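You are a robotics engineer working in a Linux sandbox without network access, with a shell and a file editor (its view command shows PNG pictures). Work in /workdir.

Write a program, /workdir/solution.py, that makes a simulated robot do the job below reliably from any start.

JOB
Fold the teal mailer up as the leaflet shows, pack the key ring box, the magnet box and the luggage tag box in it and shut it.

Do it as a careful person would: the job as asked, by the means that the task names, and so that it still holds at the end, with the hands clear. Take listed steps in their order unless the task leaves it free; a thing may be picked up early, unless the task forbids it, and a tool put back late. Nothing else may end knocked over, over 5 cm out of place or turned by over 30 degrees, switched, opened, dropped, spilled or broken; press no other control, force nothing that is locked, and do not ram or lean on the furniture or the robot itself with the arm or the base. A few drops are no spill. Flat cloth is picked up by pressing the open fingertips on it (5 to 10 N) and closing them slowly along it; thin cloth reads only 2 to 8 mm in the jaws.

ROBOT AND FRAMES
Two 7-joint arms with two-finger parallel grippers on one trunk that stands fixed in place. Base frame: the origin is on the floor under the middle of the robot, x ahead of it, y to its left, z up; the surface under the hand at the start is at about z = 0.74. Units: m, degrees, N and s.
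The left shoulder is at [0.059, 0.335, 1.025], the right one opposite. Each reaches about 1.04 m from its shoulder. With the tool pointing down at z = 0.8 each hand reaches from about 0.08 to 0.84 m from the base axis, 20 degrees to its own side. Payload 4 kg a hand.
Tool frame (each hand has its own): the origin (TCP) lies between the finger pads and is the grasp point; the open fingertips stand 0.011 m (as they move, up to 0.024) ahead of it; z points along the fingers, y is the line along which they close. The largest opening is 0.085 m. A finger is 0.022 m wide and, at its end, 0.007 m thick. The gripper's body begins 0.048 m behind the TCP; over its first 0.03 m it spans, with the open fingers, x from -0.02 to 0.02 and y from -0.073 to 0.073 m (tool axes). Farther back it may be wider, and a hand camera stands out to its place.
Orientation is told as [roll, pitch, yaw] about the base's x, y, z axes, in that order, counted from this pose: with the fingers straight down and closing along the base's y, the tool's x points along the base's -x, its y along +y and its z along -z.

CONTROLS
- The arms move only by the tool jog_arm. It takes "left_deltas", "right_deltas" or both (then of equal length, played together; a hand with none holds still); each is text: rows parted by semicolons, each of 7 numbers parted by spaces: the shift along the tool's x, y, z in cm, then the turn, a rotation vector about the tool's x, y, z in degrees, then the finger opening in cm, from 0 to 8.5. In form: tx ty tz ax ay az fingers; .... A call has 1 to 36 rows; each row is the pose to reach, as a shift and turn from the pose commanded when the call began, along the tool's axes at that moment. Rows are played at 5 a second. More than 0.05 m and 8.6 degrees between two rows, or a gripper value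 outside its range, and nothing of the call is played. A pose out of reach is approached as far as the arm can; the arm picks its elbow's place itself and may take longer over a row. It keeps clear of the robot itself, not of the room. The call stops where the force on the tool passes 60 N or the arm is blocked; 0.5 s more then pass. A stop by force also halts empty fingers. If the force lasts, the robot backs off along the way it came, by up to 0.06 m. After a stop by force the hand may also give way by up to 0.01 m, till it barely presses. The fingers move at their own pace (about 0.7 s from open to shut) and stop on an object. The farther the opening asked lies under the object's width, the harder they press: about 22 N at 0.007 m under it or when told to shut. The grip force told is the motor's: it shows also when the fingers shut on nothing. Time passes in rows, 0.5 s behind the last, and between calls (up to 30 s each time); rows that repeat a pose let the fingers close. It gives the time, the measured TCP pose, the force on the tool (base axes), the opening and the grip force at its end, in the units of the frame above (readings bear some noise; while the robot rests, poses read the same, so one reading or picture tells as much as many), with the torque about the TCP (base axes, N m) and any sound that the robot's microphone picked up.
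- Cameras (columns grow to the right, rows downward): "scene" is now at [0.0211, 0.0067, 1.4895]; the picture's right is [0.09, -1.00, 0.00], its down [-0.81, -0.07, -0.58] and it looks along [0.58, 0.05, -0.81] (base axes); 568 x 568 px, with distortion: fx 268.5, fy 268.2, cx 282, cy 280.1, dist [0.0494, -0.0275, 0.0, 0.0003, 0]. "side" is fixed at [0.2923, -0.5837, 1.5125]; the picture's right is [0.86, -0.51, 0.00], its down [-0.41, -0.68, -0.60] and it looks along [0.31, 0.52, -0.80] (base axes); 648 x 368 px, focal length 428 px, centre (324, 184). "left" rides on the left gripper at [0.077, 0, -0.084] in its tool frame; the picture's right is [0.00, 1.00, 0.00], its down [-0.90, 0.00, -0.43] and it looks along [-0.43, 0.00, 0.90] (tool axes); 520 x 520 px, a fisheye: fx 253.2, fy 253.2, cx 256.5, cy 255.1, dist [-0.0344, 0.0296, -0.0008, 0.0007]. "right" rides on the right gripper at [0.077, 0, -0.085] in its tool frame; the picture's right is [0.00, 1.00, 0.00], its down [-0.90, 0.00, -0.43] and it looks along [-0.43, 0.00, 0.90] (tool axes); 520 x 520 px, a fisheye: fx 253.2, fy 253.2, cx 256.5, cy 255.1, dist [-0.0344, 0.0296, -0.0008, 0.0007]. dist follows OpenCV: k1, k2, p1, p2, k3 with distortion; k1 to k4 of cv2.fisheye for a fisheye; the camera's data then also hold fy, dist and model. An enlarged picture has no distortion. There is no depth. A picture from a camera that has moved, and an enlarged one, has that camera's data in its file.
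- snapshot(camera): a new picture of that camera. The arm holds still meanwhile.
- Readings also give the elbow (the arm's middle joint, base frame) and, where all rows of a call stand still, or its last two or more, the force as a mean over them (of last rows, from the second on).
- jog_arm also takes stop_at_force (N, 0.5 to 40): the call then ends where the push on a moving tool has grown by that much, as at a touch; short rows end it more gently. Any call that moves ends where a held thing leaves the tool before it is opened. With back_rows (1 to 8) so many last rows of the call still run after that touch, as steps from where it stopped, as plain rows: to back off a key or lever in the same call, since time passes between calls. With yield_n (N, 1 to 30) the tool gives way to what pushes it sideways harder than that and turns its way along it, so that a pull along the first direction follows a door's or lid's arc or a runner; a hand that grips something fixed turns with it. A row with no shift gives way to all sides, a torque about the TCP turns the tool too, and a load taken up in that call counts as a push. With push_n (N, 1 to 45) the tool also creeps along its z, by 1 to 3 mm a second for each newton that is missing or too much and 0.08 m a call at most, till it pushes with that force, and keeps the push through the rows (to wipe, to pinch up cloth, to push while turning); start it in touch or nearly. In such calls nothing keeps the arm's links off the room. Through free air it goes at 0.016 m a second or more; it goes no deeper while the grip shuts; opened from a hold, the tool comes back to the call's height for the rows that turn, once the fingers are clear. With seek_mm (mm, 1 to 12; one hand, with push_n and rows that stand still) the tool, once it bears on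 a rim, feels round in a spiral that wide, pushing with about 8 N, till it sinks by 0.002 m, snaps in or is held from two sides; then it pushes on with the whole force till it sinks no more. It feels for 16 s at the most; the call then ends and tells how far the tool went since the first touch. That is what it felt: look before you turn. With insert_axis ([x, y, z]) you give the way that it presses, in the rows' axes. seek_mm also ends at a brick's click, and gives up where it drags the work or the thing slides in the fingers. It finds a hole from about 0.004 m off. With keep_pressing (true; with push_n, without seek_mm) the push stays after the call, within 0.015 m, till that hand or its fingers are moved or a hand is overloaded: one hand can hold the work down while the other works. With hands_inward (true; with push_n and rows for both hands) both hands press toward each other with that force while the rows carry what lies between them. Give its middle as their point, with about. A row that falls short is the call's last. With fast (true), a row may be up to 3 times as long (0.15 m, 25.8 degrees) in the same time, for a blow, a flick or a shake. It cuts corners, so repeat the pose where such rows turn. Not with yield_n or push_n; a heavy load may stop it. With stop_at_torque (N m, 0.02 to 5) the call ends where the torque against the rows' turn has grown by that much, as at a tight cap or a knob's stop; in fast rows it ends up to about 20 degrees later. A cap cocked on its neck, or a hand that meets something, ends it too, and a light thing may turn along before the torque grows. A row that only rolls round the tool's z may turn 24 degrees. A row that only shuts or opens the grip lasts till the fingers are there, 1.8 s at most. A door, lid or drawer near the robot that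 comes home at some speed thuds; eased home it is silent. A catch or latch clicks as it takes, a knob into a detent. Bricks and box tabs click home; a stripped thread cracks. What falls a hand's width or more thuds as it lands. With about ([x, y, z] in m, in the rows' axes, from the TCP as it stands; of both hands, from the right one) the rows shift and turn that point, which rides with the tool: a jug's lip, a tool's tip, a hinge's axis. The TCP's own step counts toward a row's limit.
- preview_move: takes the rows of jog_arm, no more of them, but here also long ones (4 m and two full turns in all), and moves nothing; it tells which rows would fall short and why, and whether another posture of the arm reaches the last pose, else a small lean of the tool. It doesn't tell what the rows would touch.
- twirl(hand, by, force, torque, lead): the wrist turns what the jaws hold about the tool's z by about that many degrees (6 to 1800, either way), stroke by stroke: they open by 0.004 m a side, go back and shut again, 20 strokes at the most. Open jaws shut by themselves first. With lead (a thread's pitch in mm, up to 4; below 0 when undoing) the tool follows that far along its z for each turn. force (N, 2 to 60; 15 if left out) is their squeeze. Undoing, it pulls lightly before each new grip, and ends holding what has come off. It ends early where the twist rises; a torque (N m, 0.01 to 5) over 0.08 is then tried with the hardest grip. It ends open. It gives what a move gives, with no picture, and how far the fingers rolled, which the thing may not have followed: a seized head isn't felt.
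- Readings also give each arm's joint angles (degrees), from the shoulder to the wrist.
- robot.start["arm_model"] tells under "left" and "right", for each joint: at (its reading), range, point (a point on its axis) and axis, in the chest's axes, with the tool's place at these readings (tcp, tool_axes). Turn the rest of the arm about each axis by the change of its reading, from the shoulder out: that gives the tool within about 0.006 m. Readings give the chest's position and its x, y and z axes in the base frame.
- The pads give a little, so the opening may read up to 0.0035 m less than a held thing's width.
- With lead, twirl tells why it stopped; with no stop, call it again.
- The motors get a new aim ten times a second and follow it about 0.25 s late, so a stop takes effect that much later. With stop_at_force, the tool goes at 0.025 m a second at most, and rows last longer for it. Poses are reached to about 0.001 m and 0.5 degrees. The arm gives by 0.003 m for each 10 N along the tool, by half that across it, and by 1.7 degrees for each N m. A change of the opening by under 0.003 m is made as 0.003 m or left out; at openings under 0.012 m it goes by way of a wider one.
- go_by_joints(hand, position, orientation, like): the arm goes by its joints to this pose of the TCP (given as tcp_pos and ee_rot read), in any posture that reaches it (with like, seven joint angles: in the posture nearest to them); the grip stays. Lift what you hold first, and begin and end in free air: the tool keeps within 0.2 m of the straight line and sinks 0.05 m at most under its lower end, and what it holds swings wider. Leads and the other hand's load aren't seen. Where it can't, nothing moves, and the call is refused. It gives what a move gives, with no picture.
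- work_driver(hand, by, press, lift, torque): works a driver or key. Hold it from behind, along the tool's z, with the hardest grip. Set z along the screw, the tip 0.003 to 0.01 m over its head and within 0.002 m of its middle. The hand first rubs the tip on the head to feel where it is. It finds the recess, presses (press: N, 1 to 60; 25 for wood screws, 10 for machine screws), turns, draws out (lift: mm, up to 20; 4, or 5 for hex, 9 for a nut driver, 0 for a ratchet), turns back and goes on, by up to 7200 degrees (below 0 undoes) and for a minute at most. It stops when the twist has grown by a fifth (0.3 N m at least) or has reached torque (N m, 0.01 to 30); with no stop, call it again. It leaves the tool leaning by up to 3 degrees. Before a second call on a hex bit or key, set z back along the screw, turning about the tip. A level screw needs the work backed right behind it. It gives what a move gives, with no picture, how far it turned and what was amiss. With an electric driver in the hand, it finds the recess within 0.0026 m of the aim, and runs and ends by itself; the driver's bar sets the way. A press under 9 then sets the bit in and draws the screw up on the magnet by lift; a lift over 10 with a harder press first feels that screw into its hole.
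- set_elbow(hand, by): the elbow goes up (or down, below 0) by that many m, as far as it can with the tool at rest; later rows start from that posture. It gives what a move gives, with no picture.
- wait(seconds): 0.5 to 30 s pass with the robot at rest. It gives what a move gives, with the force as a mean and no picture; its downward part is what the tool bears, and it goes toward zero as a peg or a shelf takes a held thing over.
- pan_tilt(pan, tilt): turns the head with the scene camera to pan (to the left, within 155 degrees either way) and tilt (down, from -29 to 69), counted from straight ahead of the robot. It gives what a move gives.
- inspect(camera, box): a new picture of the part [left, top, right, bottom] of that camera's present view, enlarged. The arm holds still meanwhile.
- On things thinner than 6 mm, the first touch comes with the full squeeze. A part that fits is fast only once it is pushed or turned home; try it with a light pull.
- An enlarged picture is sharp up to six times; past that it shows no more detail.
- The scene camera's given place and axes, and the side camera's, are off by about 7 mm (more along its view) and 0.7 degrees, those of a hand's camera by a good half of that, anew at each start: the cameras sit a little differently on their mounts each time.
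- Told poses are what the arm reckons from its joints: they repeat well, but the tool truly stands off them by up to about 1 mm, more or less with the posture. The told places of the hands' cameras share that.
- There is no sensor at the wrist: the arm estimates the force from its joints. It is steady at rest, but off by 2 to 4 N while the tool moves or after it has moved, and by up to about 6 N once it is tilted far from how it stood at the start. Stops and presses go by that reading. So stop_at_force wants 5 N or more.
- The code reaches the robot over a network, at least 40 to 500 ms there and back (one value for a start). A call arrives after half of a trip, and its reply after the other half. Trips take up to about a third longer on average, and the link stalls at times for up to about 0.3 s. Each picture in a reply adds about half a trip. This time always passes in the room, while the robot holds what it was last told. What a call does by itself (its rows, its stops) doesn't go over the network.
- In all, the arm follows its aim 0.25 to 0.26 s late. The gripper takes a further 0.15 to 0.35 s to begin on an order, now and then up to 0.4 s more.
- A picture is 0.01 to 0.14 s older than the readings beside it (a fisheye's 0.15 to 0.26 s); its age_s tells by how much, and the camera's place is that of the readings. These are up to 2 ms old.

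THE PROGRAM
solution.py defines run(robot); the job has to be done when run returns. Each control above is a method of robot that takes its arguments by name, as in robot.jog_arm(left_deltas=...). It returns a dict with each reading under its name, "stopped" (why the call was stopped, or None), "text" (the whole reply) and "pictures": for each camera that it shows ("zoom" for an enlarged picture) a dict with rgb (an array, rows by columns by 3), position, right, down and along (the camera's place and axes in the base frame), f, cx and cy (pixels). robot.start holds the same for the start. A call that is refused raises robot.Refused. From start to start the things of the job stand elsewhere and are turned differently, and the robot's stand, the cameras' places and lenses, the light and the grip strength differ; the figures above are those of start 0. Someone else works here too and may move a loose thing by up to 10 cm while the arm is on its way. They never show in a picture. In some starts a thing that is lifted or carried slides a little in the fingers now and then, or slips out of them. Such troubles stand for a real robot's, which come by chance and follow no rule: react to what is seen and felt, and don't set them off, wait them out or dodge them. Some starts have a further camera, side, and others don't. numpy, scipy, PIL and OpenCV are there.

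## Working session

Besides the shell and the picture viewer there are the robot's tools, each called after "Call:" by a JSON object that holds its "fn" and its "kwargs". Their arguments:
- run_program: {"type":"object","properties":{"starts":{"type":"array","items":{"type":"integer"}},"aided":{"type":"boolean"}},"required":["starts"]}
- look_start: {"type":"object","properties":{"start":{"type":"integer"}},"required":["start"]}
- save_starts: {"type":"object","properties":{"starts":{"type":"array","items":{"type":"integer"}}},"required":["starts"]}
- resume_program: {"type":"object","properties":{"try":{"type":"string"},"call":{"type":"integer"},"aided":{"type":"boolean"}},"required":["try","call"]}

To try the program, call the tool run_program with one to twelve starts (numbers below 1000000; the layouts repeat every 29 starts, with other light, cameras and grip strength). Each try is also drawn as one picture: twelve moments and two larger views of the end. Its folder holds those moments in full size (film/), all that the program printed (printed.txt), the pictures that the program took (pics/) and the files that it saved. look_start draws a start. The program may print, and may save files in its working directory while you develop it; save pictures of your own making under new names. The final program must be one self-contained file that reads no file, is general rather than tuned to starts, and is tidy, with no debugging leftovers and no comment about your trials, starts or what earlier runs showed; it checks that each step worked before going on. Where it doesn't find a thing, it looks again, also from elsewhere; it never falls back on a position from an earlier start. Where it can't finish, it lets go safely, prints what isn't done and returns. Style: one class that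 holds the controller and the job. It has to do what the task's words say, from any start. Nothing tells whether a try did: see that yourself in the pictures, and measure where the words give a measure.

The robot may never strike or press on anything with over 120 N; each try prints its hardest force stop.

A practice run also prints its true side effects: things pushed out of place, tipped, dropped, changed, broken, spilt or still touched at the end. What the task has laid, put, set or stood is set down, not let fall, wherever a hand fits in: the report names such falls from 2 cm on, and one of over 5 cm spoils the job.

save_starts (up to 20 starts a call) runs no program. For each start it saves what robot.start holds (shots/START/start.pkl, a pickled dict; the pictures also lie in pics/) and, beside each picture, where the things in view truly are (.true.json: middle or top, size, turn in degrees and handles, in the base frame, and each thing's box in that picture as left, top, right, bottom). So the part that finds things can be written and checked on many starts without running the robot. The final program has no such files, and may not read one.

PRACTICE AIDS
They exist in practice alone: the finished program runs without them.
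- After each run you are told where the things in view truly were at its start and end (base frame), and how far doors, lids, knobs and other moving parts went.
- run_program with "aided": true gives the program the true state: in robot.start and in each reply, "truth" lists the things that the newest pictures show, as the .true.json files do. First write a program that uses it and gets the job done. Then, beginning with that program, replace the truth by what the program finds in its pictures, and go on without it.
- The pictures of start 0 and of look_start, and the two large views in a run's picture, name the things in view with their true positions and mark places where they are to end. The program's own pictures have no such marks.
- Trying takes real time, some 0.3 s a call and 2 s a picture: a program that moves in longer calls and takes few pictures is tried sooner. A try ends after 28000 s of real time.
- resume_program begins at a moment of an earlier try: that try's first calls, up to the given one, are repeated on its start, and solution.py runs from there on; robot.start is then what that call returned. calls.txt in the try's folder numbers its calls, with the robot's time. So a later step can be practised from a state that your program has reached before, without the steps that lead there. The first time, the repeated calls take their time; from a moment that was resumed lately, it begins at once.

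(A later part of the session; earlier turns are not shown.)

```bash
cd /workdir && cat dev/aid.py mk.py lg.sh sh.sh dev/x1.py dev/rv.py; ls runs | tail -12; ls dev
```

```text
import pickle as _pk, time as _time, traceback as _tb, base64 as _b64
np.set_printoptions(suppress=True, linewidth=250, precision=1)
KEEP = ('mounts', 'whites', 'prints', 'place', 'boxes', 'packed', 'loose', 'handled', 'carrying', 'clicked', 'pressing', 'folds', 'aim', 'edge', 'far', 'left_edge', 'grip', 'rolled', 'stiff')
def short(n): return ''.join(w[0] for w in n.split())
class Counter:
    def __init__(s, robot, job): s.r = robot; s.job = job; s.start = robot.start; s.Refused = robot.Refused
    def __getattr__(s, k):
        def f(**a):
            j = s.job; j.n += 1; r = getattr(s.r, k)(**a)
            if r.get('truth'):
                for t in r['truth']: j.T[t['name'].replace('teal mailer ', '').replace('tuck ', '').replace('lid wing', 'wing')] = dict(t, n=j.n)
            if r.get('pictures'): j.pic = (r['pictures'], a.get('camera'))
            if k == 'set_elbow': j.log('   %d elbow %s -> %s %s' % (j.n, np.array(j.reading['left_elbow']) * 1000, np.array(r['left_elbow']) * 1000, r['stopped'] or ''), j.local(j.pose_of(r, 'left')) - j.local(j.pose_of(j.reading, 'left')))
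            if 'left_elbow' in r and k in ('jog_arm', 'go_by_joints'):
                j.elbow = max(j.elbow, r['left_elbow'][1])
                for h in HANDS:
                    if h + '_deltas' in a or a.get('hand') == h:
                        j.log('   %d %s %s tip %s F %s w %.1f q %s %s %s' % (j.n, k[:3], h, j.local(j.pose_of(r, h)), np.array(r[h + '_wrist_force']), r[h + '_opening'] * 1000, np.round(r[h + '_joint angles']).astype(int), (r['stopped'] or '')[:70], r.get('heard') or ''))
                if 'out of reach' in r['text']: j.log('!! REACH', [l for l in r['text'].split('\n') if 'out of reach' in l][0][:220])
                if r.get('heard') and 'click' not in r['heard']: j.log('!! HEARD', r['heard'])
            return r
        return f
class Dev(MailerJob):
    def __init__(s, robot):
        s.T = {}; s.n = 0; s.elbow = 0; s.k = 0; s.f = open('log.txt', 'w'); s.views = []
        super().__init__(Counter(robot, s))
    def pose_of(s, r, h):
        R = Rotation.from_euler('xyz', r[h + '_ee_rot'], degrees=True).as_matrix() @ FINGERS_DOWN
        return 1000 * np.array(r[h + '_tcp_pos']) + R @ s.tips(min(85, 1000 * r[h + '_opening']))
    def log(s, *a): print(*a, file=s.f, flush=True)
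    def note(s, *a): s.log('!! TROUBLE', s.n, s.what, '|', a[1]) if a[0] == 'TROUBLE' else s.log(' note', *a)
    def state(s): 
        d = {k: getattr(s, k) for k in KEEP if hasattr(s, k)}
        d['carrying'] = None
        if s.overview: d['overview'] = {k: v for k, v in s.overview.items() if np.size(v) < 20}
        return d
    def prepare(s, picture, camera):
        v = super().prepare(picture, camera); s.k += 1
        _pk.dump(dict(pic=dict(picture, rgb=cv2.imencode('.png', picture['rgb'])[1]), camera=camera, state=s.state(), T=s.T, step=getattr(s, 'what', ''), scans=getattr(s, 'scans', None),
                      reading={k: v for k, v in s.reading.items() if k.startswith(HANDS)}), open('view_%04d.pkl' % s.n, 'wb'))
        return v
    chunk = 0
    def play(s, hand, rows, **o):
        if not s.chunk or o: return super().play(hand, rows, **o)
        for k in range(0, len(rows), s.chunk):
            super().play(hand, rows[k:k + s.chunk]); s.tell(hand)
    def tell(s, hand):
        s.log(' @', s.n, hand[0], s.tips_now(hand).round(), 'F', np.array(s.reading['left_wrist_force']).round(), np.array(s.reading['right_wrist_force']).round(), s.true_place().round(), ' '.join('%s=%.0f' % (short(k), t['now']) for k, t in sorted(s.T.items()) if 'now' in t and abs(t['now']) > 1.4 and t['n'] == s.n))
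    def true_place(s):
        m = s.T['teal mailer']; yaw = m['yaw']; c = np.array(m['centre'][:2]) * 1000
        if all(k in s.T and s.T[k]['n'] == m['n'] for k in ('left outer wall', 'right outer wall')):
            d = np.array(s.T['right outer wall']['pivot']) - s.T['left outer wall']['pivot']; yaw = yaw + wrap(np.degrees(np.arctan2(d[1], d[0])) - yaw) / 2
        return np.r_[c, SQUARE + wrap(yaw - SQUARE)]
    def true_folds(s): return {k: t['now'] for k, t in s.T.items() if 'now' in t}
    def angles(s): return ' '.join('%s=%.0f' % (short(k), v) for k, v in sorted(s.true_folds().items()) if abs(v) > 1.4)
    def agreement(s, view): s.q = super().agreement(view); return s.q
    def look(s, scans=None):
        s.scans = scans or {}; before = s.place.copy(); fail = None; n0 = s.n
        try: moved = super().look(scans)
        except s.Trouble as e: fail = e
        s.scans = None
        if 'teal mailer' not in s.T:
            if fail: raise fail
            return moved
        tp, tf = s.true_place(), s.true_folds(); e = s.place - tp; e[2] = wrap(e[2])
        errs = {c: (round(s.folds[c]), round(tf[c])) for c in s.loose if c in tf and s.T[c]['n'] == s.n}
        if 'back wall' in errs and s.T['teal mailer']['tilt'] > 8: tf['back wall'] *= -1; errs['back wall'] = (errs['back wall'][0], round(tf['back wall'])); tp[:2] -= 51.5 * (1 - cos(tf['back wall'])) * s.axes[:2, 1]; e = s.place - tp
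        errs = {c: v for c, v in errs.items() if c in (scans or {}) or abs(v[0] - v[1]) > 4}
        calibrated = s.mounts['scene'].any()
        bad = fail or (calibrated and (np.linalg.norm(e[:2]) > 3.5 or abs(e[2]) > 1.5)) or any(abs(a - b) > 6 for c, (a, b) in errs.items() if c in (scans or {}))
        s.log('!! VISION' if bad else ' look', s.n, 'x%d' % (s.n - n0), tp, 'err', e, 'q %.2f' % s.q, {short(c): v for c, v in errs.items()}, 'tilt', s.T['teal mailer']['tilt'], '|', s.angles())
        if bad and TRUST:
            s.place = tp; s.folds.update({c: tf[c] for c in errs})
            return np.linalg.norm((tp - before)[:2]) + 2 * abs(wrap(tp[2] - before[2]))
        if fail: raise fail
        return moved
    def spot_box(s, view, name, *a, **k):
        b = super().spot_box(view, name, *a, **k)
        if name in s.T:
            t = s.T[name]; tp = np.r_[np.array(t['centre'][:2]) * 1000, t['yaw']]
            s.log(' box' if b is not None and np.linalg.norm((b - tp)[:2]) < 5 else '!! BOX', s.n, short(name), view['camera'], tp, 'z', t['centre'][2], 'tilt', t['tilt'], 'err', None if b is None else wrap(b - tp), 'm %.2f' % getattr(s, 'last_match', 0))
        return b
    def inside(s):
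        tp = s.true_place()
        return {short(n): np.r_[(turn(z=-tp[2]) @ (np.array(s.T[n]['centre']) * 1000 - [*tp[:2], TABLE])), wrap(s.T[n]['yaw'] - tp[2], 180), s.T[n]['tilt']].round().astype(int).tolist() for n in BOXES if n in s.T}
    def run(s):
        steps = list(s.steps()); first = 0
        if STATE:
            st = _pk.loads(_b64.b64decode(STATE)); first, s.n = st.pop('index'), st.pop('n'); s.__dict__.update(st)
            s.packed = list(s.packed)
            s.overview['teal'] = np.zeros((568, 568))
        t0 = _time.time()
        for index, step in list(enumerate(steps))[first:]:
            s.what = step[0]
            if STOP and s.what.startswith(STOP): break
            _pk.dump(dict(s.state(), index=index, n=s.n), open('state_%02d.pkl' % index, 'wb')); s.log('== %d %s (call %d)' % (index, s.what, s.n)); s.elbow = 0
            try:
                if not s.insist(*step): s.log('!! GAVE UP', s.what); print('gave up', index); s.insist('let go', s.let_go); break
            except Exception: s.log('!! CRASH', _tb.format_exc()); print(_tb.format_exc().strip().split('\n')[-1][:200]); break
            if index == 0: s.log(' table', s.edge, s.far, s.left_edge, s.mounts)
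            if 1000 * s.elbow > s.left_edge - 95: s.log('!! ELBOW', s.elbow, 'wall', s.left_edge)
            if 'box' in s.what and s.packed and s.T: s.log(' inside', s.inside())
        if s.T: s.log('END', s.angles(), s.inside(), 'sim %.0f s' % s.reading['t'], 'real %.0f' % (_time.time() - t0), 'calls', s.n)
def run(robot):
    Dev(robot).run()
import sys,glob,base64,pickle
src=''.join(open(f).read() for f in sorted(glob.glob('/workdir/src/[0-9]_*.py')))
a=dict(x.split('=') for x in sys.argv[1:] if '=' in x)
if 'final' not in sys.argv:
    st=None
    if 'run' in a:
        raw=open(sorted(glob.glob('/workdir/runs/%s*'%a['run']))[0]+'/state_%02d.pkl'%int(a['step']),'rb').read(); st=base64.b64encode(raw).decode(); print('resume call',pickle.loads(raw)['n'])
    src+='\nTRUST=%s\nSTOP=%r\nSTATE=%r\n'%(a.get('trust','1'),a.get('stop'),st)+open('/workdir/dev/aid.py').read()
    if 'extra' in a: src+=open(a['extra']).read()
compile(src,'solution.py','exec'); open('/workdir/solution.py','w').write(src)
#!/bin/bash
# lg.sh RUN : flagged lines and the end
for r in "$@"; do for d in /workdir/runs/${r}_*; do echo "## $(basename $d)"; grep "^!!\|^END" $d/log.txt | cut -c1-${W:-230}; done; done
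#!/bin/bash
# sh.sh RUN FROMSTEP : log from a step on, compact
sed -n "/^== $2 /,\$p" /workdir/runs/$1*/log.txt | grep -v "^!! CRASH\|^  File\|^    [a-zA-Z^~ ]*[a-zA-Z^~]" | sed 's/stopped in row/stop/; s/(\(left\|right\) hand): the force on the tool changed by as.*//' | cut -c1-${W:-200}
def steps(s):
    L=list(MailerJob.steps(s))
    def ch(f,*a):
        s.chunk=6; f(*a); s.chunk=0
    L[20]=('roll r',ch,s.roll_side,'right');L[21]=('roll l',ch,s.roll_side,'left'); return L[:22]
Dev.steps=steps
def press(s,h,*a,**k):
    MailerJob.press(s,h,*a,**k); s.tell(h)
Dev.press=press
Dev.insist=lambda s,w,f,*a: (f(*a),True)[1]
"""replay saved views"""
from off import *
def loadv(f):
    d=pickle.load(open(f,'rb')); j=MailerJob(Fake(8)); st=dict(d['state']); ov=st.pop('overview',None); j.__dict__.update(st)
    j.reading=dict(j.reading,**d['reading']); pic=dict(d['pic'],rgb=cv2.imdecode(d['pic']['rgb'],-1)); 
    for k in j.panels: j.folds.setdefault(k,0.)
    return j,j.prepare(pic,d['camera']),d
def tplace(T):
    m=T['teal mailer']; yaw=m['yaw']; c=np.array(m['centre'][:2])*1000
    if 'left outer wall' in T and 'right outer wall' in T:
        e=np.array(T['right outer wall']['pivot'])-T['left outer wall']['pivot']; yaw=yaw+wrap(np.degrees(np.arctan2(e[1],e[0]))-yaw)/2
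    return np.r_[c,SQUARE+wrap(yaw-SQUARE)]
def tfolds(T): return {k:t['now'] for k,t in T.items() if 'now' in t}
def near(run,n):
    fs=sorted(glob.glob('/workdir/runs/%s_*/view_*.pkl'%run)); return min(fs,key=lambda f:abs(int(f[-8:-4])-n))
if __name__=='__main__':
    ims=[];L=[]
    for a in sys.argv[2:]:
        f=near(sys.argv[1],int(a)); j,v,d=loadv(f)
        j.place=tplace(d['T']); ims.append(draw(j,v)); L.append('%s q%.2f'%(f[-8:-4],j.agreement(v)))
    sheet(ims,min(3,len(ims)),560,L)
047_start1
048_start1
049_start1
050_start1
051_start0
051_start1
051_start10
051_start3
051_start4
051_start5
051_start7
051_start9
aid.py
cam.py
e1.py
e10.py
e11.py
e12.py
e13.py
e14.py
e15.py
e16.py
e17.py
e2.py
e3.py
e4.py
e5.py
e6.py
e7.py
e8.py
e9.py
ear.py
ed.py
elb.py
geo.py
label_k.npy
label_l.npy
label_m.npy
lib.py
o1.py
off.py
q1.py
rv.py
steps.py
sw.py
sw2.py
sw3.py
t1.py
t2.py
t3.py
t4.py
t5.py
t6.py
wing.py
x1.py
```

```bash
cd /workdir && cat dev/sw.py dev/geo.py dev/off.py dev/ed.py | cut -c1-220; ./lg.sh 051 | cut -c1-200
```

```text
import sys; sys.path.insert(0,'/workdir/dev')
import numpy as np, glob, pickle
from scipy.optimize import least_squares
from scipy.spatial.transform import Rotation as Rot
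from geo import fk
ns={}; exec(''.join(open(f).read() for f in sorted(glob.glob('/workdir/src/[0-9]_*.py'))),ns); globals().update(ns)
class R: start=pickle.load(open('/workdir/shots/0/start.pkl','rb'))
J=MailerJob(R)
def top(pose,q0,h='left',y=None):
    p,A,_=pose
    def f(q):
        t,Q,P,_=fk(h,q); n=np.cross(P[5]-P[1],[0,0,1]); n/=np.linalg.norm(n)
        return np.r_[1000*t-p,300*Rot.from_matrix(A@Q.T).as_rotvec(),(1000*(P[3]-P[1])@n if y is None else 1000*P[3][1]-y)]
    r=least_squares(f,q0); return r.x,1000*fk(h,r.x)[2][3],r.cost
def earpose(hand,end,angle):
    sign=1 if end=='back' else -1
    inside, outside = max(angle, 0), min(angle, 0)
    spot = np.array([95 + 31 * cos(inside) - 37 * (1 - cos(outside)), sign * (51.5 - 31 * sin(inside) - 46.5 * sin(outside)), 0])
    return J.against(hand, spot, np.array([sin(inside), sign * cos(inside), 0]), EAR_POSTURES[end], angle, 7)
if __name__=='__main__':
  for x in (455,490):
    J.place=np.array([x,-50,-90.])
    for end in ('back','front'):
        q=np.array([0,50,0,100,120,-50,-30.]); print(x,end)
        for a in range(-60,171,23):
            q,e,c=top(earpose('left',end,a),q); print('  ',a,q.round().astype(int),e.round(),round(c))
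"""offline helpers: arm kinematics, mailer model, gripper clearance"""
import numpy as np, pickle
from scipy.spatial.transform import Rotation as Rot
from lib import *
import cv2
PT=np.array([[.06,.33,-.1284],[.06,.3354,0],[.06,.3417,.2104],[.06,.3353,.4208],[.06,.329,.6292],[.06,.3288,.7351],[.06,.3286,.9025]])
AX=np.array([[0,0,-1.],[0,1,0],[0,0,1],[0,1,0],[0,0,1],[0,1,0],[0,0,1]])
LO=np.array([-175,-126,-175,2,-175,-117,-175.]); HI=np.array([175,126,175,145,175,117,175.])
def fk(h,q):
    sg=1 if h=='left' else -1
    R=np.eye(3); t=np.array([0,0,1.0249]); P=[];A=[]
    for p,a,x in zip(PT*[1,sg,1],AX*[1,1,sg],np.radians(q)):
        P.append(R@p+t); A.append(R@a)
        K=np.array([[0,-a[2],a[1]],[a[2],0,-a[0]],[-a[1],a[0],0]]); E=np.eye(3)+np.sin(x)*K+(1-np.cos(x))*K@K
        t=t+R@(p-E@p); R=R@E
    return R@np.array([.06,.3286*sg,1.0446])+t,R@np.diag([-1.,-1,1]),np.array(P),np.array(A)
def ik(h,p,R,q0,it=60):
    q=np.array(q0,float)
    for k in range(it):
        t,Q,P,A=fk(h,q); e=np.r_[p-t,0.3*Rot.from_matrix(R@Q.T).as_rotvec()]
        if np.linalg.norm(e)<2e-4: break
        J=np.vstack([np.cross(A,t-P).T,0.3*A.T])
        W=np.ones(7)
        for _ in range(2):
            Jw=J*W; d=W*(Jw.T@np.linalg.solve(Jw@Jw.T+1e-4*np.eye(6),e)); d=np.degrees(d)
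            W=np.where(((q>HI-4)&(d>0))|((q<LO+4)&(d<0)),0.03,W)
        d*=min(1,15/np.abs(d).max()); q=np.clip(q+d,LO+1,HI-1)
    return q,np.linalg.norm(e)
READY=[-22,18,-35,98,11,68,-15]
# panels: name -> (parent, pivot, axis, polygon), flat coordinates in mm
def panels():
    P={'floor':(None,None,None,[(-98.2,-51.5),(98.2,-51.5),(98.2,51.5),(-98.2,51.5)]),
     'fw':('floor',(0,-51.5),(-1,0),[(-95,-51.5),(-95,-114.7),(-11,-114.7),(-8,-107),(0,-103.7),(8,-107),(11,-114.7),(95,-114.7),(95,-51.5)]),
     'bw':('floor',(0,51.5),(1,0),[(-95,51.5),(95,51.5),(95,114.5),(-95,114.5)]),
     'l':('bw',(0,114.5),(1,0),[(-87,114.5),(87,114.5),(87,214.3),(-87,214.3)]),
     'tf':('l',(0,214.3),(1,0),[(-82,214.3),(82,214.3),(82,251),(76,264.5),(63,270.3),(-63,270.3),(-76,264.5),(-82,251)])}
    for n,s in (('r',1),('l',-1)):
        m=lambda pts:[(s*x,y) for x,y in pts]
        ear=[(95,54),(138,54),(141.5,57.5),(141.5,97),(118,110.5),(95,112.5)]
        P[n+'be']=('bw',(95*s,0),(0,-s),m(ear)); P[n+'fe']=('fw',(95*s,0),(0,-s),m([(x,-y) for x,y in ear]))
        P[n+'lw']=('l',(87*s,0),(0,-s),m([(87,117.5),(100,120.5),(114,129),(127,141.5),(140,158),(140,188),(87,207.5)]))
        P[n+'ow']=('floor',(98.2*s,0),(0,-s),m([(98.2,-52.5),(161.3,-52.5),(161.3,52.5),(98.2,52.5)]))
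        P[n+'wt']=(n+'ow',(161.3*s,0),(0,-s),m([(161.3,-48.5),(168.1,-48.5),(168.1,48.5),(161.3,48.5)]))
        P[n+'iw']=(n+'wt',(168.1*s,0),(0,-s),m([(168.1,-48.3),(228,-45.3),(228,-11),(231,-9),(231,9),(228,11),(228,45.3),(168.1,48.3)]))
    return P
PAN=panels()
def frames(ang):
    F={}
    for n,(par,piv,ax,_) in PAN.items():
        if par is None: F[n]=(np.eye(3),np.zeros(3)); continue
        R,t=F[par]; E=rv([*ax,0],ang.get(n,0)); p=np.array([*piv,1.5]); F[n]=(R@E,t+R@(p-E@p))
    return F
SAMP={}
for n,(_,_,_,poly) in PAN.items():
    c=np.array(poly,np.float32); pts=[]
    for a,b in zip(c,np.roll(c,-1,0)): pts+=list(np.linspace(a,b,int(np.linalg.norm(b-a)/2)+2))
    pts+=[(x,y) for x in np.arange(c[:,0].min(),c[:,0].max(),4) for y in np.arange(c[:,1].min(),c[:,1].max(),4) if cv2.pointPolygonTest(c,(float(x),float(y)),False)>0]
    SAMP[n]=np.c_[np.array(pts),np.full(len(pts),1.5)]
def cloud(ang):
    F=frames(ang); return {n:SAMP[n]@F[n][0].T+F[n][1] for n in PAN}
def parts(w):
    """boxes (name, centre, half, rot) in the tool frame, mm"""
    tz=tiplen(w/1000)*1000; h=w/2; B=[]; I=np.eye(3)
    def link(n,a,b,hx,ht):
        a=np.array([0,*a]);b=np.array([0,*b]); d=b-a; L=np.linalg.norm(d); z=d/L
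        B.append((n,(a+b)/2,np.array([hx,ht,L/2+ht*0.7]),np.stack([[1,0,0],np.cross(z,[1,0,0]),z],1)))
    f=w/85
    for s in (1,-1):
        B.append(('pad',np.array([0,s*(h+3),tz-19]),np.array([11,3,19]),I))
        B.append(('sup',np.array([0,s*(h+9.5),tz-24]),np.array([8,3.5,17]),I))
        link('lnk',(s*(h+7.5),tz-44),(s*13,-79),18,6)
        link('fol',(s*(h+10),tz-44),(s*(h+26),tz-51),13,6)
        link('cpl',(s*(h+26),tz-51),(s*(57+6*f),-68-23*f),13,6.5)
        link('drv',(s*(57+6*f),-68-23*f),(s*31,-86),8,8)
    B.append(('palm',np.array([0,0,-66]),np.array([13,24,15]),I))
    B.append(('palm',np.array([0,0,-93]),np.array([13,43,15]),I))
    B.append(('block',np.array([-43.5,0,-104]),np.array([12,14,18.5]),I))
    B.append(('cam',np.array([82,0,-103]),np.array([13,13,13]),Ry(-25)))
    B.append(('stalk',np.array([54,0,-118]),np.array([20,5,5]),Ry(-25)))
    B.append(('vis',np.array([55,0,-157]),np.array([23,46,13]),I))
    return B
def sdf(pts,w):
    """pts in the tool frame -> dict part -> distances"""
    D={}
    for n,c,hf,R in parts(w):
        q=np.abs((pts-c)@R)-hf; d=np.linalg.norm(np.maximum(q,0),axis=1)+np.minimum(q.max(1),0)
        D[n]=np.minimum(D.get(n,1e9),d)
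    q=np.stack([np.hypot(pts[:,0],pts[:,1])-39,np.abs(pts[:,2]+230)-124],1)
    D['base']=np.linalg.norm(np.maximum(q,0),axis=1)+np.minimum(q.max(1),0)
    return D
def hull(w):
    pts=[]
    g=np.array([(a,b,c) for a in(-1,0,1) for b in(-1,0,1) for c in(-1,-.5,0,.5,1)])
    for n,c,hf,R in parts(w): pts+=list(c+(g*hf)@R.T)
    pts+=[(39*np.cos(a),39*np.sin(a),z) for a in np.arange(0,6.28,.4) for z in np.arange(-106,-350,-15)]
    return np.array(pts)
def clear(pose,ang,lim=6,other=None):
    """pose = (tcp in mailer mm, R, w mm); returns near pairs"""
    p,R,w=pose; out={}
    for n,pts in cloud(ang).items():
        for k,d in sdf((pts-p)@R,w).items():
            if d.min()-1.5<lim: out[k+':'+n]=round(float(d.min()-1.5),1)
    z=(hull(w)@R.T+p)[:,2].min()
    if z<lim: out['table']=round(float(z),1)
    if other is not None:
        pts=hull(other[2])@other[1].T+other[0]
        d=min(v.min() for v in sdf((pts-p)@R,w).values())
        if d<30: out['hand']=round(float(d),1)
    return out
def mori(yaw=0,lean=0,toward=0):
    x=np.array([np.cos(np.radians(yaw)),np.sin(np.radians(yaw)),0]); z=np.array([0,0,-1.]); t=np.radians(toward)
    return rv([-np.sin(t),np.cos(t),0],lean)@np.stack([x,np.cross(z,x),z],1)
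def mtip(xyz,R,w=0.,off=(0,0,0)): return (np.array(xyz,float)-R@(np.array([0,0,tiplen(w/1000)*1000])+off),R,w)
def reach(h,poses,o=(0.45,0),q0=READY):
    M=Rz(-90); q=np.array(q0,float); out=[]
    cur=fk(h,q)[:2]
    for p,R,w in poses:
        P=np.array([*o,0.74])+M@p/1000; Q=M@R
        v=Rot.from_matrix(cur[1].T@Q).as_rotvec(); n=int(max(np.linalg.norm(v)/0.25,np.linalg.norm(P-cur[0])/0.08))+1
        for k in range(1,n+1): q,e=ik(h,cur[0]+(P-cur[0])*k/n,cur[1]@Rot.from_rotvec(v*k/n).as_matrix(),q)
        cur=(P,Q); out.append((np.round(q).astype(int),round(e*1000,1)))
    return out
import sys,os,pickle,json,time,types
sys.path.insert(0,'/workdir/dev')
import numpy as np, cv2
from PIL import Image
np.set_printoptions(suppress=True,linewidth=200,precision=1)
import glob
src=''.join(open(f).read() for f in sorted(glob.glob('/workdir/src/[0-9]_*.py')))
exec(compile(src,'all','exec'))
from cam import load
class Fake:
    def __init__(s,i=8): s.start=pickle.load(open(f'/workdir/shots/{i}/start.pkl','rb'))
if not hasattr(MailerJob,'measured'): MailerJob.measured=lambda s,h:(1000*np.array(s.reading[h+'_tcp_pos']),Rotation.from_euler('xyz',s.reading[h+'_ee_rot'],degrees=True).as_matrix()@FINGERS_DOWN,1000*s.reading[h+'_openi
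def truth(i):
    t=json.load(open(f'/workdir/shots/{i}/pics/000_scene.true.json')); return {x['name']:x for x in t['things']}
def draw(j,v,S=1):
    im=np.clip(v['rgb']*200,0,255).astype(np.uint8); im=cv2.resize(im,None,fx=S,fy=S,interpolation=cv2.INTER_CUBIC)
    ch,px,n=j.contour(v); sup=j.find_edges(v['teal'],px,n,2)[1]>0.03
    for p,s in zip(px,sup): cv2.circle(im,tuple(int(a) for a in np.clip(((p+0.5)*S-0.5)*16,-1e5,1e5)),16,(255,255,0) if s>0.5 else (255,0,0),-1,cv2.LINE_AA,4)
    return im
def sheet(ims,cols=3,size=600,labels=None):
    ims=[cv2.resize(i,(size,size*ims[0].shape[0]//ims[0].shape[1]),interpolation=cv2.INTER_AREA) for i in ims]
    for k,l in enumerate(labels or []): cv2.putText(ims[k],str(l),(4,16),0,0.5,(0,0,255),1,cv2.LINE_AA)
    ims+=[ims[0]*0]*(-len(ims)%cols)
    Image.fromarray(np.vstack([np.hstack(ims[k:k+cols]) for k in range(0,len(ims),cols)])).save('/workdir/m.png')
def sub(f,a,b,c=1):
    s=open(f).read(); assert a in s,(f,a); open(f,'w').write(s.replace(a,b,c))
def between(f,a,b,new):
    s=open(f).read(); i=s.index(a); k=s.index(b,i); open(f,'w').write(s[:i]+new+s[k:])
H,S,B,M,P,F,N=['/workdir/src/%s.py'%n for n in('1_head','2_see','3_boxes','4_move','5_prepare','6_fold','7_finish')]
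A='/workdir/dev/aid.py'
## 051_start0
!! VISION 181 x1 [448. -50. -94.] err [0.5 0.4 0.1] q 0.95 {'bw': (123, 122), 'lbe': (-3, -21), 'rbe': (-3, -21)} tilt 0 | bw=122 fw=39 lbe=-21 lw=3 rbe=-21
!! ELBOW 0.5009 wall 584.0
END bw=91 f=89 fw=90 lbe=90 lfe=89 liw=86 low=90 lwt=94 lw=89 l=91 rbe=90 rfe=89 riw=85 row=90 rwt=95 rw=92 {'krb': [-2, 5, 11, 0, 0], 'mb': [-2, 2, 27, -1, 0], 'ltb': [-3, 7, 43, 0, 0]} sim 1193 s re
## 051_start1
!! VISION 498 x1 [496. -51. -89.] err [-3.4  1.4 -0.5] q 0.95 {'l': (43, 91), 'rw': (80, 90)} tilt 0 | bw=91 f=88 fw=89 lbe=90 lfe=90 liw=85 low=90 lwt=94 lw=89 l=91 rbe=90 rfe=89 riw=85 row=90 rwt=94
END bw=91 f=88 fw=89 lbe=90 lfe=90 liw=85 low=90 lwt=94 lw=89 l=91 rbe=90 rfe=89 riw=85 row=90 rwt=94 rw=90 {'krb': [0, -1, 11, -1, 0], 'mb': [-1, 3, 27, 0, 0], 'ltb': [-1, 2, 43, 0, 0]} sim 1165 s re
## 051_start10
!! ELBOW 0.5089 wall 582.0
END bw=91 f=88 fw=89 lbe=90 lfe=89 liw=86 low=90 lwt=93 lw=89 l=92 rbe=90 rfe=89 riw=85 row=90 rwt=95 rw=89 {'krb': [1, 2, 11, 0, 0], 'mb': [0, 2, 27, 0, 0], 'ltb': [0, 0, 43, 0, 0]} sim 1134 s real 1
## 051_start3
!! BOX 54 mb right [ 666. -282. -166.] z 0.748 tilt 0 err [ 5.2  3.4 -0.6] m 0.96
!! VISION 190 x1 [440. -48. -90.] err [ 0.6 -0.7 -0. ] q 0.99 {'bw': (120, 118), 'lbe': (-3, -22), 'rbe': (-9, -22)} tilt 0 | bw=118 fw=39 lbe=-22 lw=3 l=2 rbe=-22
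!! ELBOW 0.5011 wall 582.0
!! BOX 397 mb right [ 665. -417.  180.] z 0.748 tilt 0 err [ 4.7  2.5 -0.9] m 0.96
!! BOX 412 mb right [495. -53. -89.] z 0.767 tilt 0 err [-0.5  5.9 -1.3] m 0.96
END bw=91 f=88 fw=89 lbe=90 lfe=89 liw=85 low=90 lwt=94 lw=90 l=91 rbe=90 rfe=89 riw=86 row=90 rwt=93 rw=90 {'krb': [0, 0, 11, -1, 0], 'mb': [1, 3, 27, 0, 0], 'ltb': [1, 1, 43, 0, 0]} sim 1221 s real 
## 051_start4
!! ELBOW 0.5 wall 584.0
!! TROUBLE 373 roll the left side wall in | the left tab did not click
!! TROUBLE 513 fold the flap | the left hand met nothing where it should
END bw=91 f=88 fw=89 lbe=90 lfe=89 liw=86 low=90 lwt=93 lw=89 l=91 rbe=90 rfe=89 riw=85 row=90 rwt=95 rw=93 {'krb': [-2, -2, 11, 0, 0], 'mb': [-2, -1, 27, 0, 0], 'ltb': [0, 2, 43, 1, 0]} sim 1146 s re
## 051_start5
!! VISION 196 x1 [390. -49. -89.] err [-0.5 -0.8  0.5] q 0.82 {'bw': (119, 119), 'lbe': (6, -26), 'rbe': (-28, -26)} tilt 0 | bw=119 fw=38 lbe=-26 lw=3 l=2 rbe=-26
!! TROUBLE 263 fold the left back ear in | stopped in row 8 (left hand): the arm was blocked (upper arm on something outside); the commanded pose is now the measured one
!! TROUBLE 265 fold the left back ear in | stopped in row 2 (left hand): the arm was blocked (upper arm on something outside); the commanded pose is now the measured one
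!! TROUBLE 267 fold the left back ear in | stopped in row 2 (left hand): the arm was blocked (upper arm on something outside); the commanded pose is now the measured one
!! TROUBLE 269 fold the left back ear in | stopped in row 2 (left hand): the arm was blocked (upper arm on something outside); the commanded pose is now the measured one
!! GAVE UP fold the left back ear in
!! TROUBLE 271 fold the left back ear in | stopped in row 2 (left hand): the arm was blocked (upper arm on something outside); the commanded pose is now the measured one
!! TROUBLE 273 fold the left back ear in | stopped in row 2 (left hand): the arm was blocked; the commanded pose is now the measured one
!! TROUBLE 275 fold the left back ear in | stopped in row 2 (left hand): the arm was blocked; the commanded pose is now the measured one
END bw=92 fw=83 lbe=18 lfe=-23 rbe=88 rfe=90 {'krb': [-357, 167, 8, 83, 0], 'mb': [367, 93, 8, 84, 0], 'ltb': [-375, 47, 8, 83, 0]} sim 557 s real 994 calls 283
## 051_start7
!! VISION 244 x1 [397. -48. -88.] err [ 0.7 -0.5 -0.5] q 0.94 {'fw': (63, 90), 'lfe': (-9, -21)} tilt 0 | bw=90 fw=90 lbe=-22 lfe=-21 rbe=-22 rfe=-21
!! VISION 285 x1 [489.  -51.  -89.9] err [1.1 0.3 0.1] q 0.98 {'rfe': (99, 90)} tilt 0 | bw=81 fw=84 lbe=-22 lfe=-21 rbe=88 rfe=90
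!! TROUBLE 392 roll the right side wall in | the right tab did not click
!! VISION 579 x1 [498. -58. -89.] err [ 1.3 -0.2 -0.3] q 0.69 {'l': (53, 91)} tilt 0 | bw=91 f=88 fw=89 lbe=90 lfe=89 liw=86 low=90 lwt=94 lw=90 l=91 rbe=90 rfe=89 riw=85 row=90 rwt=94 rw=89
END bw=91 f=88 fw=89 lbe=90 lfe=89 liw=86 low=90 lwt=94 lw=90 l=91 rbe=90 rfe=89 riw=85 row=90 rwt=94 rw=89 {'krb': [0, 1, 11, 0, 0], 'mb': [1, 1, 27, 0, 0], 'ltb': [0, 4, 43, 0, 0]} sim 1178 s real 2
## 051_start9
!! VISION 187 x1 [432. -50. -90.] err [ 1.8 -0.7  0.6] q 0.99 {'bw': (120, 118), 'lbe': (-45, -18), 'rbe': (-12, -18)} tilt 0 | bw=118 fw=40 lbe=-18 lw=3 l=2 rbe=-18
!! TROUBLE 369 roll the left side wall in | the left tab did not click
!! TROUBLE 408 roll the left side wall in | the left hand fell short
!! TROUBLE 453 roll the left side wall in | the left tab did not click
!! TROUBLE 485 roll the left side wall in | the left tab did not click
!! GAVE UP roll the left side wall in
END bw=91 fw=91 lbe=86 lfe=87 liw=-45 low=11 lwt=98 lw=10 rbe=90 rfe=90 riw=85 row=90 rwt=94 rw=3 {'krb': [-426, -67, 8, 75, 0], 'mb': [356, -143, 8, 88, 0], 'ltb': [-504, 73, 8, 1, 0]} sim 1085 s rea
```

```bash
cd /workdir && W=210 ./sh.sh 051_start9 10 | grep -v "^   [0-9]" | head -70
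```

```text
== 10 stand the back wall up (call 170)
 look 174 x1 [433. -50. -90.] err [ 1.1 -0.2  0.9] q 0.98 {} tilt 11 | bw=12 fw=40
 look 178 x1 [432. -50. -90.] err [ 2.3 -0.3  0.8] q 1.00 {} tilt 0 | bw=12 fw=40
 look 179 x1 [432. -50. -90.] err [ 2.1 -0.3  0.8] q 1.00 {'bw': (12, 12)} tilt 0 | bw=12 fw=40
!! VISION 187 x1 [432. -50. -90.] err [ 1.8 -0.7  0.6] q 0.99 {'bw': (120, 118), 'lbe': (-45, -18), 'rbe': (-12, -18)} tilt 0 | bw=118 fw=40 lbe=-18 lw=3 l=2 rbe=-18
== 11 stand the front wall up (call 187)
 look 188 x1 [432. -50. -90.] err [ 1.9 -0.8  0.6] q 0.80 {} tilt 0 | bw=118 fw=40 lbe=-18 lw=3 l=2 rbe=-18
 look 189 x1 [432. -50. -90.] err [ 1.9 -0.8  0.6] q 0.79 {'fw': (40, 40)} tilt 0 | bw=118 fw=40 lbe=-18 lw=3 l=2 rbe=-18
 look 196 x1 [435. -50. -89.] err [ 1.8 -0.9  0.2] q 0.76 {'bw': (109, 89), 'fw': (91, 91), 'lfe': (-22, -23), 'rfe': (-23, -23)} tilt 0 | bw=89 fw=91 lbe=-18 lfe=-23 lw=5 rbe=-18 rfe=-23
== 12 move the mailer out (call 196)
 look 200 x1 [434. -50. -89.] err [ 2.5 -0.1  0.3] q 0.98 {} tilt 0 | bw=89 fw=91 lbe=-18 lfe=-23 lw=5 rbe=-18 rfe=-23
 look 202 x1 [434. -50. -89.] err [2.5 0.  0.3] q 1.00 {} tilt 0 | bw=89 fw=91 lbe=-18 lfe=-23 lw=5 rbe=-18 rfe=-23
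 look 208 x1 [489. -49. -90.] err [ 2.3 -0.   0.8] q 0.99 {} tilt 0 | bw=86 fw=90 lbe=-18 lfe=-23 lw=5 rbe=-18 rfe=-23
== 13 fold the right back ear in (call 208)
 look 209 x1 [489. -49. -90.] err [ 2.2 -0.1  0.8] q 0.99 {} tilt 0 | bw=86 fw=90 lbe=-18 lfe=-23 lw=5 rbe=-18 rfe=-23
 look 212 x1 [489. -49. -90.] err [ 2.3 -0.2  0.8] q 0.99 {} tilt 0 | bw=86 fw=90 lbe=-18 lfe=-23 lw=5 rbe=-18 rfe=-23
 look 216 x1 [490.  -49.  -89.9] err [ 1.4 -0.4  0.7] q 1.00 {} tilt 0 | bw=86 fw=90 lbe=-18 lfe=-23 lw=5 rbe=-18 rfe=-23
 look 217 x1 [490.  -49.  -89.9] err [ 1.4 -0.4  0.7] q 1.00 {'rbe': (-17, -18)} tilt 0 | bw=86 fw=90 lbe=-18 lfe=-23 lw=5 rbe=-18 rfe=-23
 look 226 x1 [492.  -49.  -88.1] err [2.3 0.2 0.3] q 0.99 {'rbe': (87, 85)} tilt 0 | bw=80 fw=90 lbe=-18 lfe=-23 lw=5 rbe=85 rfe=-23 rw=3
== 14 fold the right front ear in (call 226)
 look 227 x1 [492.  -49.  -88.1] err [2.4 0.2 0.3] q 0.99 {} tilt 0 | bw=80 fw=90 lbe=-18 lfe=-23 lw=5 rbe=85 rfe=-23 rw=3
 look 228 x1 [492.  -49.  -88.1] err [2.4 0.2 0.3] q 0.99 {'rfe': (-23, -23)} tilt 0 | bw=80 fw=90 lbe=-18 lfe=-23 lw=5 rbe=85 rfe=-23 rw=3
 look 237 x1 [493.  -49.  -88.1] err [ 1.5 -0.   0.3] q 0.99 {'rfe': (90, 88)} tilt 0 | bw=80 fw=84 lbe=-18 lfe=-23 lw=5 rbe=85 rfe=88 rw=3
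== 15 fold the left back ear in (call 237)
 look 240 x1 [491. -49. -88.] err [1.8 0.7 0.3] q 0.99 {} tilt 0 | bw=80 fw=84 lbe=-18 lfe=-23 lw=5 rbe=85 rfe=88 rw=3
 look 243 x1 [491. -49. -88.] err [2.  0.8 0.4] q 1.00 {} tilt 0 | bw=80 fw=84 lbe=-18 lfe=-23 lw=5 rbe=85 rfe=88 rw=3
 look 247 x1 [491.  -49.  -88.1] err [2.  0.8 0.5] q 0.99 {} tilt 0 | bw=80 fw=84 lbe=-18 lfe=-23 lw=5 rbe=85 rfe=88 rw=3
 look 248 x1 [491.  -49.  -88.1] err [2.  0.8 0.5] q 0.99 {'lbe': (-17, -18)} tilt 0 | bw=80 fw=84 lbe=-18 lfe=-23 lw=5 rbe=85 rfe=88 rw=3
 look 261 x1 [493.  -49.  -88.9] err [1.8 0.6 0.5] q 0.97 {'lbe': (87, 86)} tilt 0 | bw=80 fw=84 lbe=86 lfe=-23 lw=8 rbe=85 rfe=88 rw=3
== 16 fold the left front ear in (call 261)
 look 262 x1 [493.  -49.  -88.9] err [1.8 0.6 0.5] q 0.97 {} tilt 0 | bw=80 fw=84 lbe=86 lfe=-23 lw=8 rbe=85 rfe=88 rw=3
 look 263 x1 [493.  -49.  -88.9] err [1.8 0.6 0.5] q 0.97 {'lfe': (-23, -23)} tilt 0 | bw=80 fw=84 lbe=86 lfe=-23 lw=8 rbe=85 rfe=88 rw=3
 look 276 x1 [493.  -48.  -89.1] err [ 2.1 -0.1  0.7] q 0.97 {'lfe': (90, 89)} tilt 0 | bw=80 fw=83 lbe=86 lfe=89 lw=8 rbe=85 rfe=88 rw=3
== 17 raise the left side wall (call 276)
 look 277 x1 [493.  -48.  -89.1] err [ 2.1 -0.2  0.7] q 0.97 {} tilt 0 | bw=80 fw=83 lbe=86 lfe=89 lw=8 rbe=85 rfe=88 rw=3
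 look 278 x1 [493.  -48.  -89.1] err [ 2.2 -0.   0.6] q 0.97 {'low': (0, 0)} tilt 0 | bw=80 fw=83 lbe=86 lfe=89 lw=8 rbe=85 rfe=88 rw=3
 look 289 x1 [494.  -48.  -89.1] err [ 1.6 -0.   0.6] q 0.96 {'low': (39, 39)} tilt 0 | bw=80 fw=83 lbe=86 lfe=89 low=39 lwt=7 lw=8 rbe=85 rfe=88 rw=3
== 18 raise the right side wall (call 289)
 look 292 x1 [493. -49. -89.] err [ 1.5 -0.1  0.4] q 0.97 {} tilt 0 | bw=80 fw=83 lbe=86 lfe=89 low=39 lw=8 rbe=85 rfe=88 rw=3
 look 295 x1 [493. -49. -89.] err [ 1.5 -0.3  0.4] q 0.97 {} tilt 0 | bw=80 fw=83 lbe=86 lfe=89 low=39 lw=8 rbe=85 rfe=88 rw=3
 look 299 x1 [493. -49. -89.] err [ 1.6 -0.4  0.4] q 0.98 {} tilt 0 | bw=80 fw=83 lbe=86 lfe=89 low=39 lw=8 rbe=85 rfe=88 rw=3
 look 300 x1 [493. -49. -89.] err [ 1.4 -0.3  0.3] q 0.98 {} tilt 0 | bw=80 fw=83 lbe=86 lfe=89 low=39 lw=8 rbe=85 rfe=88 rw=3
 look 311 x1 [493. -50. -89.] err [2.1 0.4 0.4] q 0.98 {} tilt 0 | bw=80 fw=83 lbe=86 lfe=89 low=39 lw=8 rbe=85 rfe=88 row=84 rw=3
== 19 square the walls (call 311)
 look 312 x1 [493. -50. -89.] err [2.1 0.4 0.4] q 1.00 {} tilt 0 | bw=80 fw=83 lbe=86 lfe=89 low=39 lw=8 rbe=85 rfe=88 row=84 rw=3
 look 318 x1 [493. -50. -89.] err [2.3 0.1 0.5] q 0.97 {'bw': (91, 90)} tilt 0 | bw=90 fw=83 lbe=86 lfe=89 low=38 lw=8 l=2 rbe=85 rfe=88 row=84 rw=3
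== 20 roll the right side wall in (call 318)
 look 319 x1 [493. -50. -89.] err [2.3 0.  0.5] q 0.98 {} tilt 0 | bw=90 fw=83 lbe=86 lfe=89 low=38 lw=8 l=2 rbe=85 rfe=88 row=84 rw=3
 look 320 x1 [493. -50. -89.] err [2.3 0.  0.5] q 0.97 {} tilt 0 | bw=90 fw=83 lbe=86 lfe=89 low=38 lw=8 l=2 rbe=85 rfe=88 row=84 rw=3
== 21 roll the left side wall in (call 336)
 look 337 x1 [495. -50. -88.] err [ 2.2 -0.6  0.2] q 0.95 {} tilt 0 | bw=88 fw=89 lbe=85 lfe=89 low=38 lw=8 rbe=89 rfe=89 riw=85 row=90 rwt=94 rw=3
 look 340 x1 [495. -50. -88.] err [ 2.5 -0.1  0.4] q 0.95 {} tilt 0 | bw=88 fw=89 lbe=85 lfe=89 low=38 lw=8 rbe=89 rfe=89 riw=85 row=90 rwt=94 rw=3
 look 344 x1 [495. -50. -88.] err [2.5 0.1 0.3] q 0.97 {} tilt 0 | bw=88 fw=89 lbe=85 lfe=89 low=38 lw=8 rbe=89 rfe=89 riw=85 row=90 rwt=94 rw=3
 look 345 x1 [495. -50. -88.] err [2.4 0.1 0.3] q 0.97 {} tilt 0 | bw=88 fw=89 lbe=85 lfe=89 low=38 lw=8 rbe=89 rfe=89 riw=85 row=90 rwt=94 rw=3
!! TROUBLE 369 roll the left side wall in | the left tab did not click
 look 372 x3 [ 457. -228. -107.] err [ 3.3 -0.6  1.3] q 0.90 {} tilt 0 | bw=89 fw=89 lbe=85 lfe=88 liw=-35 low=31 lwt=51 lw=9 rbe=89 rfe=89 riw=85 row=90 rwt=94 rw=3
 look 374 x1 [ 457. -228. -107.] err [ 3.4 -0.8  1.4] q 0.88 {} tilt 0 | bw=89 fw=89 lbe=85 lfe=88 liw=-35 low=31 lwt=51 lw=9 rbe=89 rfe=89 riw=85 row=90 rwt=94 rw=3
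 look 380 x1 [489. -49. -90.] err [ 1.7 -0.8  1.1] q 0.89 {} tilt 0 | bw=89 fw=90 lbe=85 lfe=88 liw=-35 low=31 lwt=51 lw=9 rbe=89 rfe=89 riw=85 row=90 rwt=94 rw=3
 look 383 x1 [489. -49. -90.] err [ 1.4 -0.5  1.5] q 0.91 {} tilt 0 | bw=89 fw=90 lbe=85 lfe=88 liw=-35 low=31 lwt=51 lw=9 rbe=89 rfe=89 riw=85 row=90 rwt=94 rw=3
 look 387 x1 [489. -49. -90.] err [ 1.3 -0.4  1.4] q 0.93 {} tilt 0 | bw=89 fw=90 lbe=85 lfe=88 liw=-35 low=31 lwt=51 lw=9 rbe=89 rfe=89 riw=85 row=90 rwt=94 rw=3
 look 388 x1 [489. -49. -90.] err [ 1.4 -0.4  1.4] q 0.93 {} tilt 0 | bw=89 fw=90 lbe=85 lfe=88 liw=-35 low=31 lwt=51 lw=9 rbe=89 rfe=89 riw=85 row=90 rwt=94 rw=3
!! TROUBLE 408 roll the left side wall in | the left hand fell short
 look 414 x3 [ 494. -121.  -88.] err [ 3.2 -0.8  0.1] q 0.73 {} tilt 0 | bw=88 fw=90 lbe=85 lfe=88 liw=-46 low=14 lwt=101 lw=10 rbe=89 rfe=89 riw=85 row=90 rwt=94 rw=3
 look 416 x1 [ 494. -121.  -88.] err [ 3.3 -0.9  0.2] q 0.69 {} tilt 0 | bw=88 fw=90 lbe=85 lfe=88 liw=-46 low=14 lwt=101 lw=10 rbe=89 rfe=89 riw=85 row=90 rwt=94 rw=3
 look 422 x1 [489. -49. -90.] err [ 2.6 -0.6  0.8] q 0.73 {} tilt 0 | bw=89 fw=90 lbe=85 lfe=88 liw=-46 low=14 lwt=101 lw=10 rbe=89 rfe=89 riw=85 row=90 rwt=94 rw=3
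 look 425 x1 [489. -49. -90.] err [ 2.6 -0.1  0.9] q 0.75 {} tilt 0 | bw=89 fw=90 lbe=85 lfe=88 liw=-46 low=14 lwt=101 lw=10 rbe=89 rfe=89 riw=85 row=90 rwt=94 rw=3
 look 429 x1 [489. -49. -90.] err [2.7 0.3 0.9] q 0.75 {} tilt 0 | bw=89 fw=90 lbe=85 lfe=88 liw=-46 low=14 lwt=101 lw=10 rbe=89 rfe=89 riw=85 row=90 rwt=94 rw=3
 look 430 x1 [489. -49. -90.] err [2.7 0.2 0.9] q 0.69 {} tilt 0 | bw=89 fw=90 lbe=85 lfe=88 liw=-46 low=14 lwt=101 lw=10 rbe=89 rfe=89 riw=85 row=90 rwt=94 rw=3
!! TROUBLE 453 roll the left side wall in | the left tab did not click
 look 454 x1 [487. -49. -90.] err [ 2.5 -0.5  0.9] q 0.74 {} tilt 0 | bw=91 fw=90 lbe=86 lfe=88 liw=-45 low=11 lwt=99 lw=10 rbe=90 rfe=90 riw=85 row=90 rwt=94 rw=3
```

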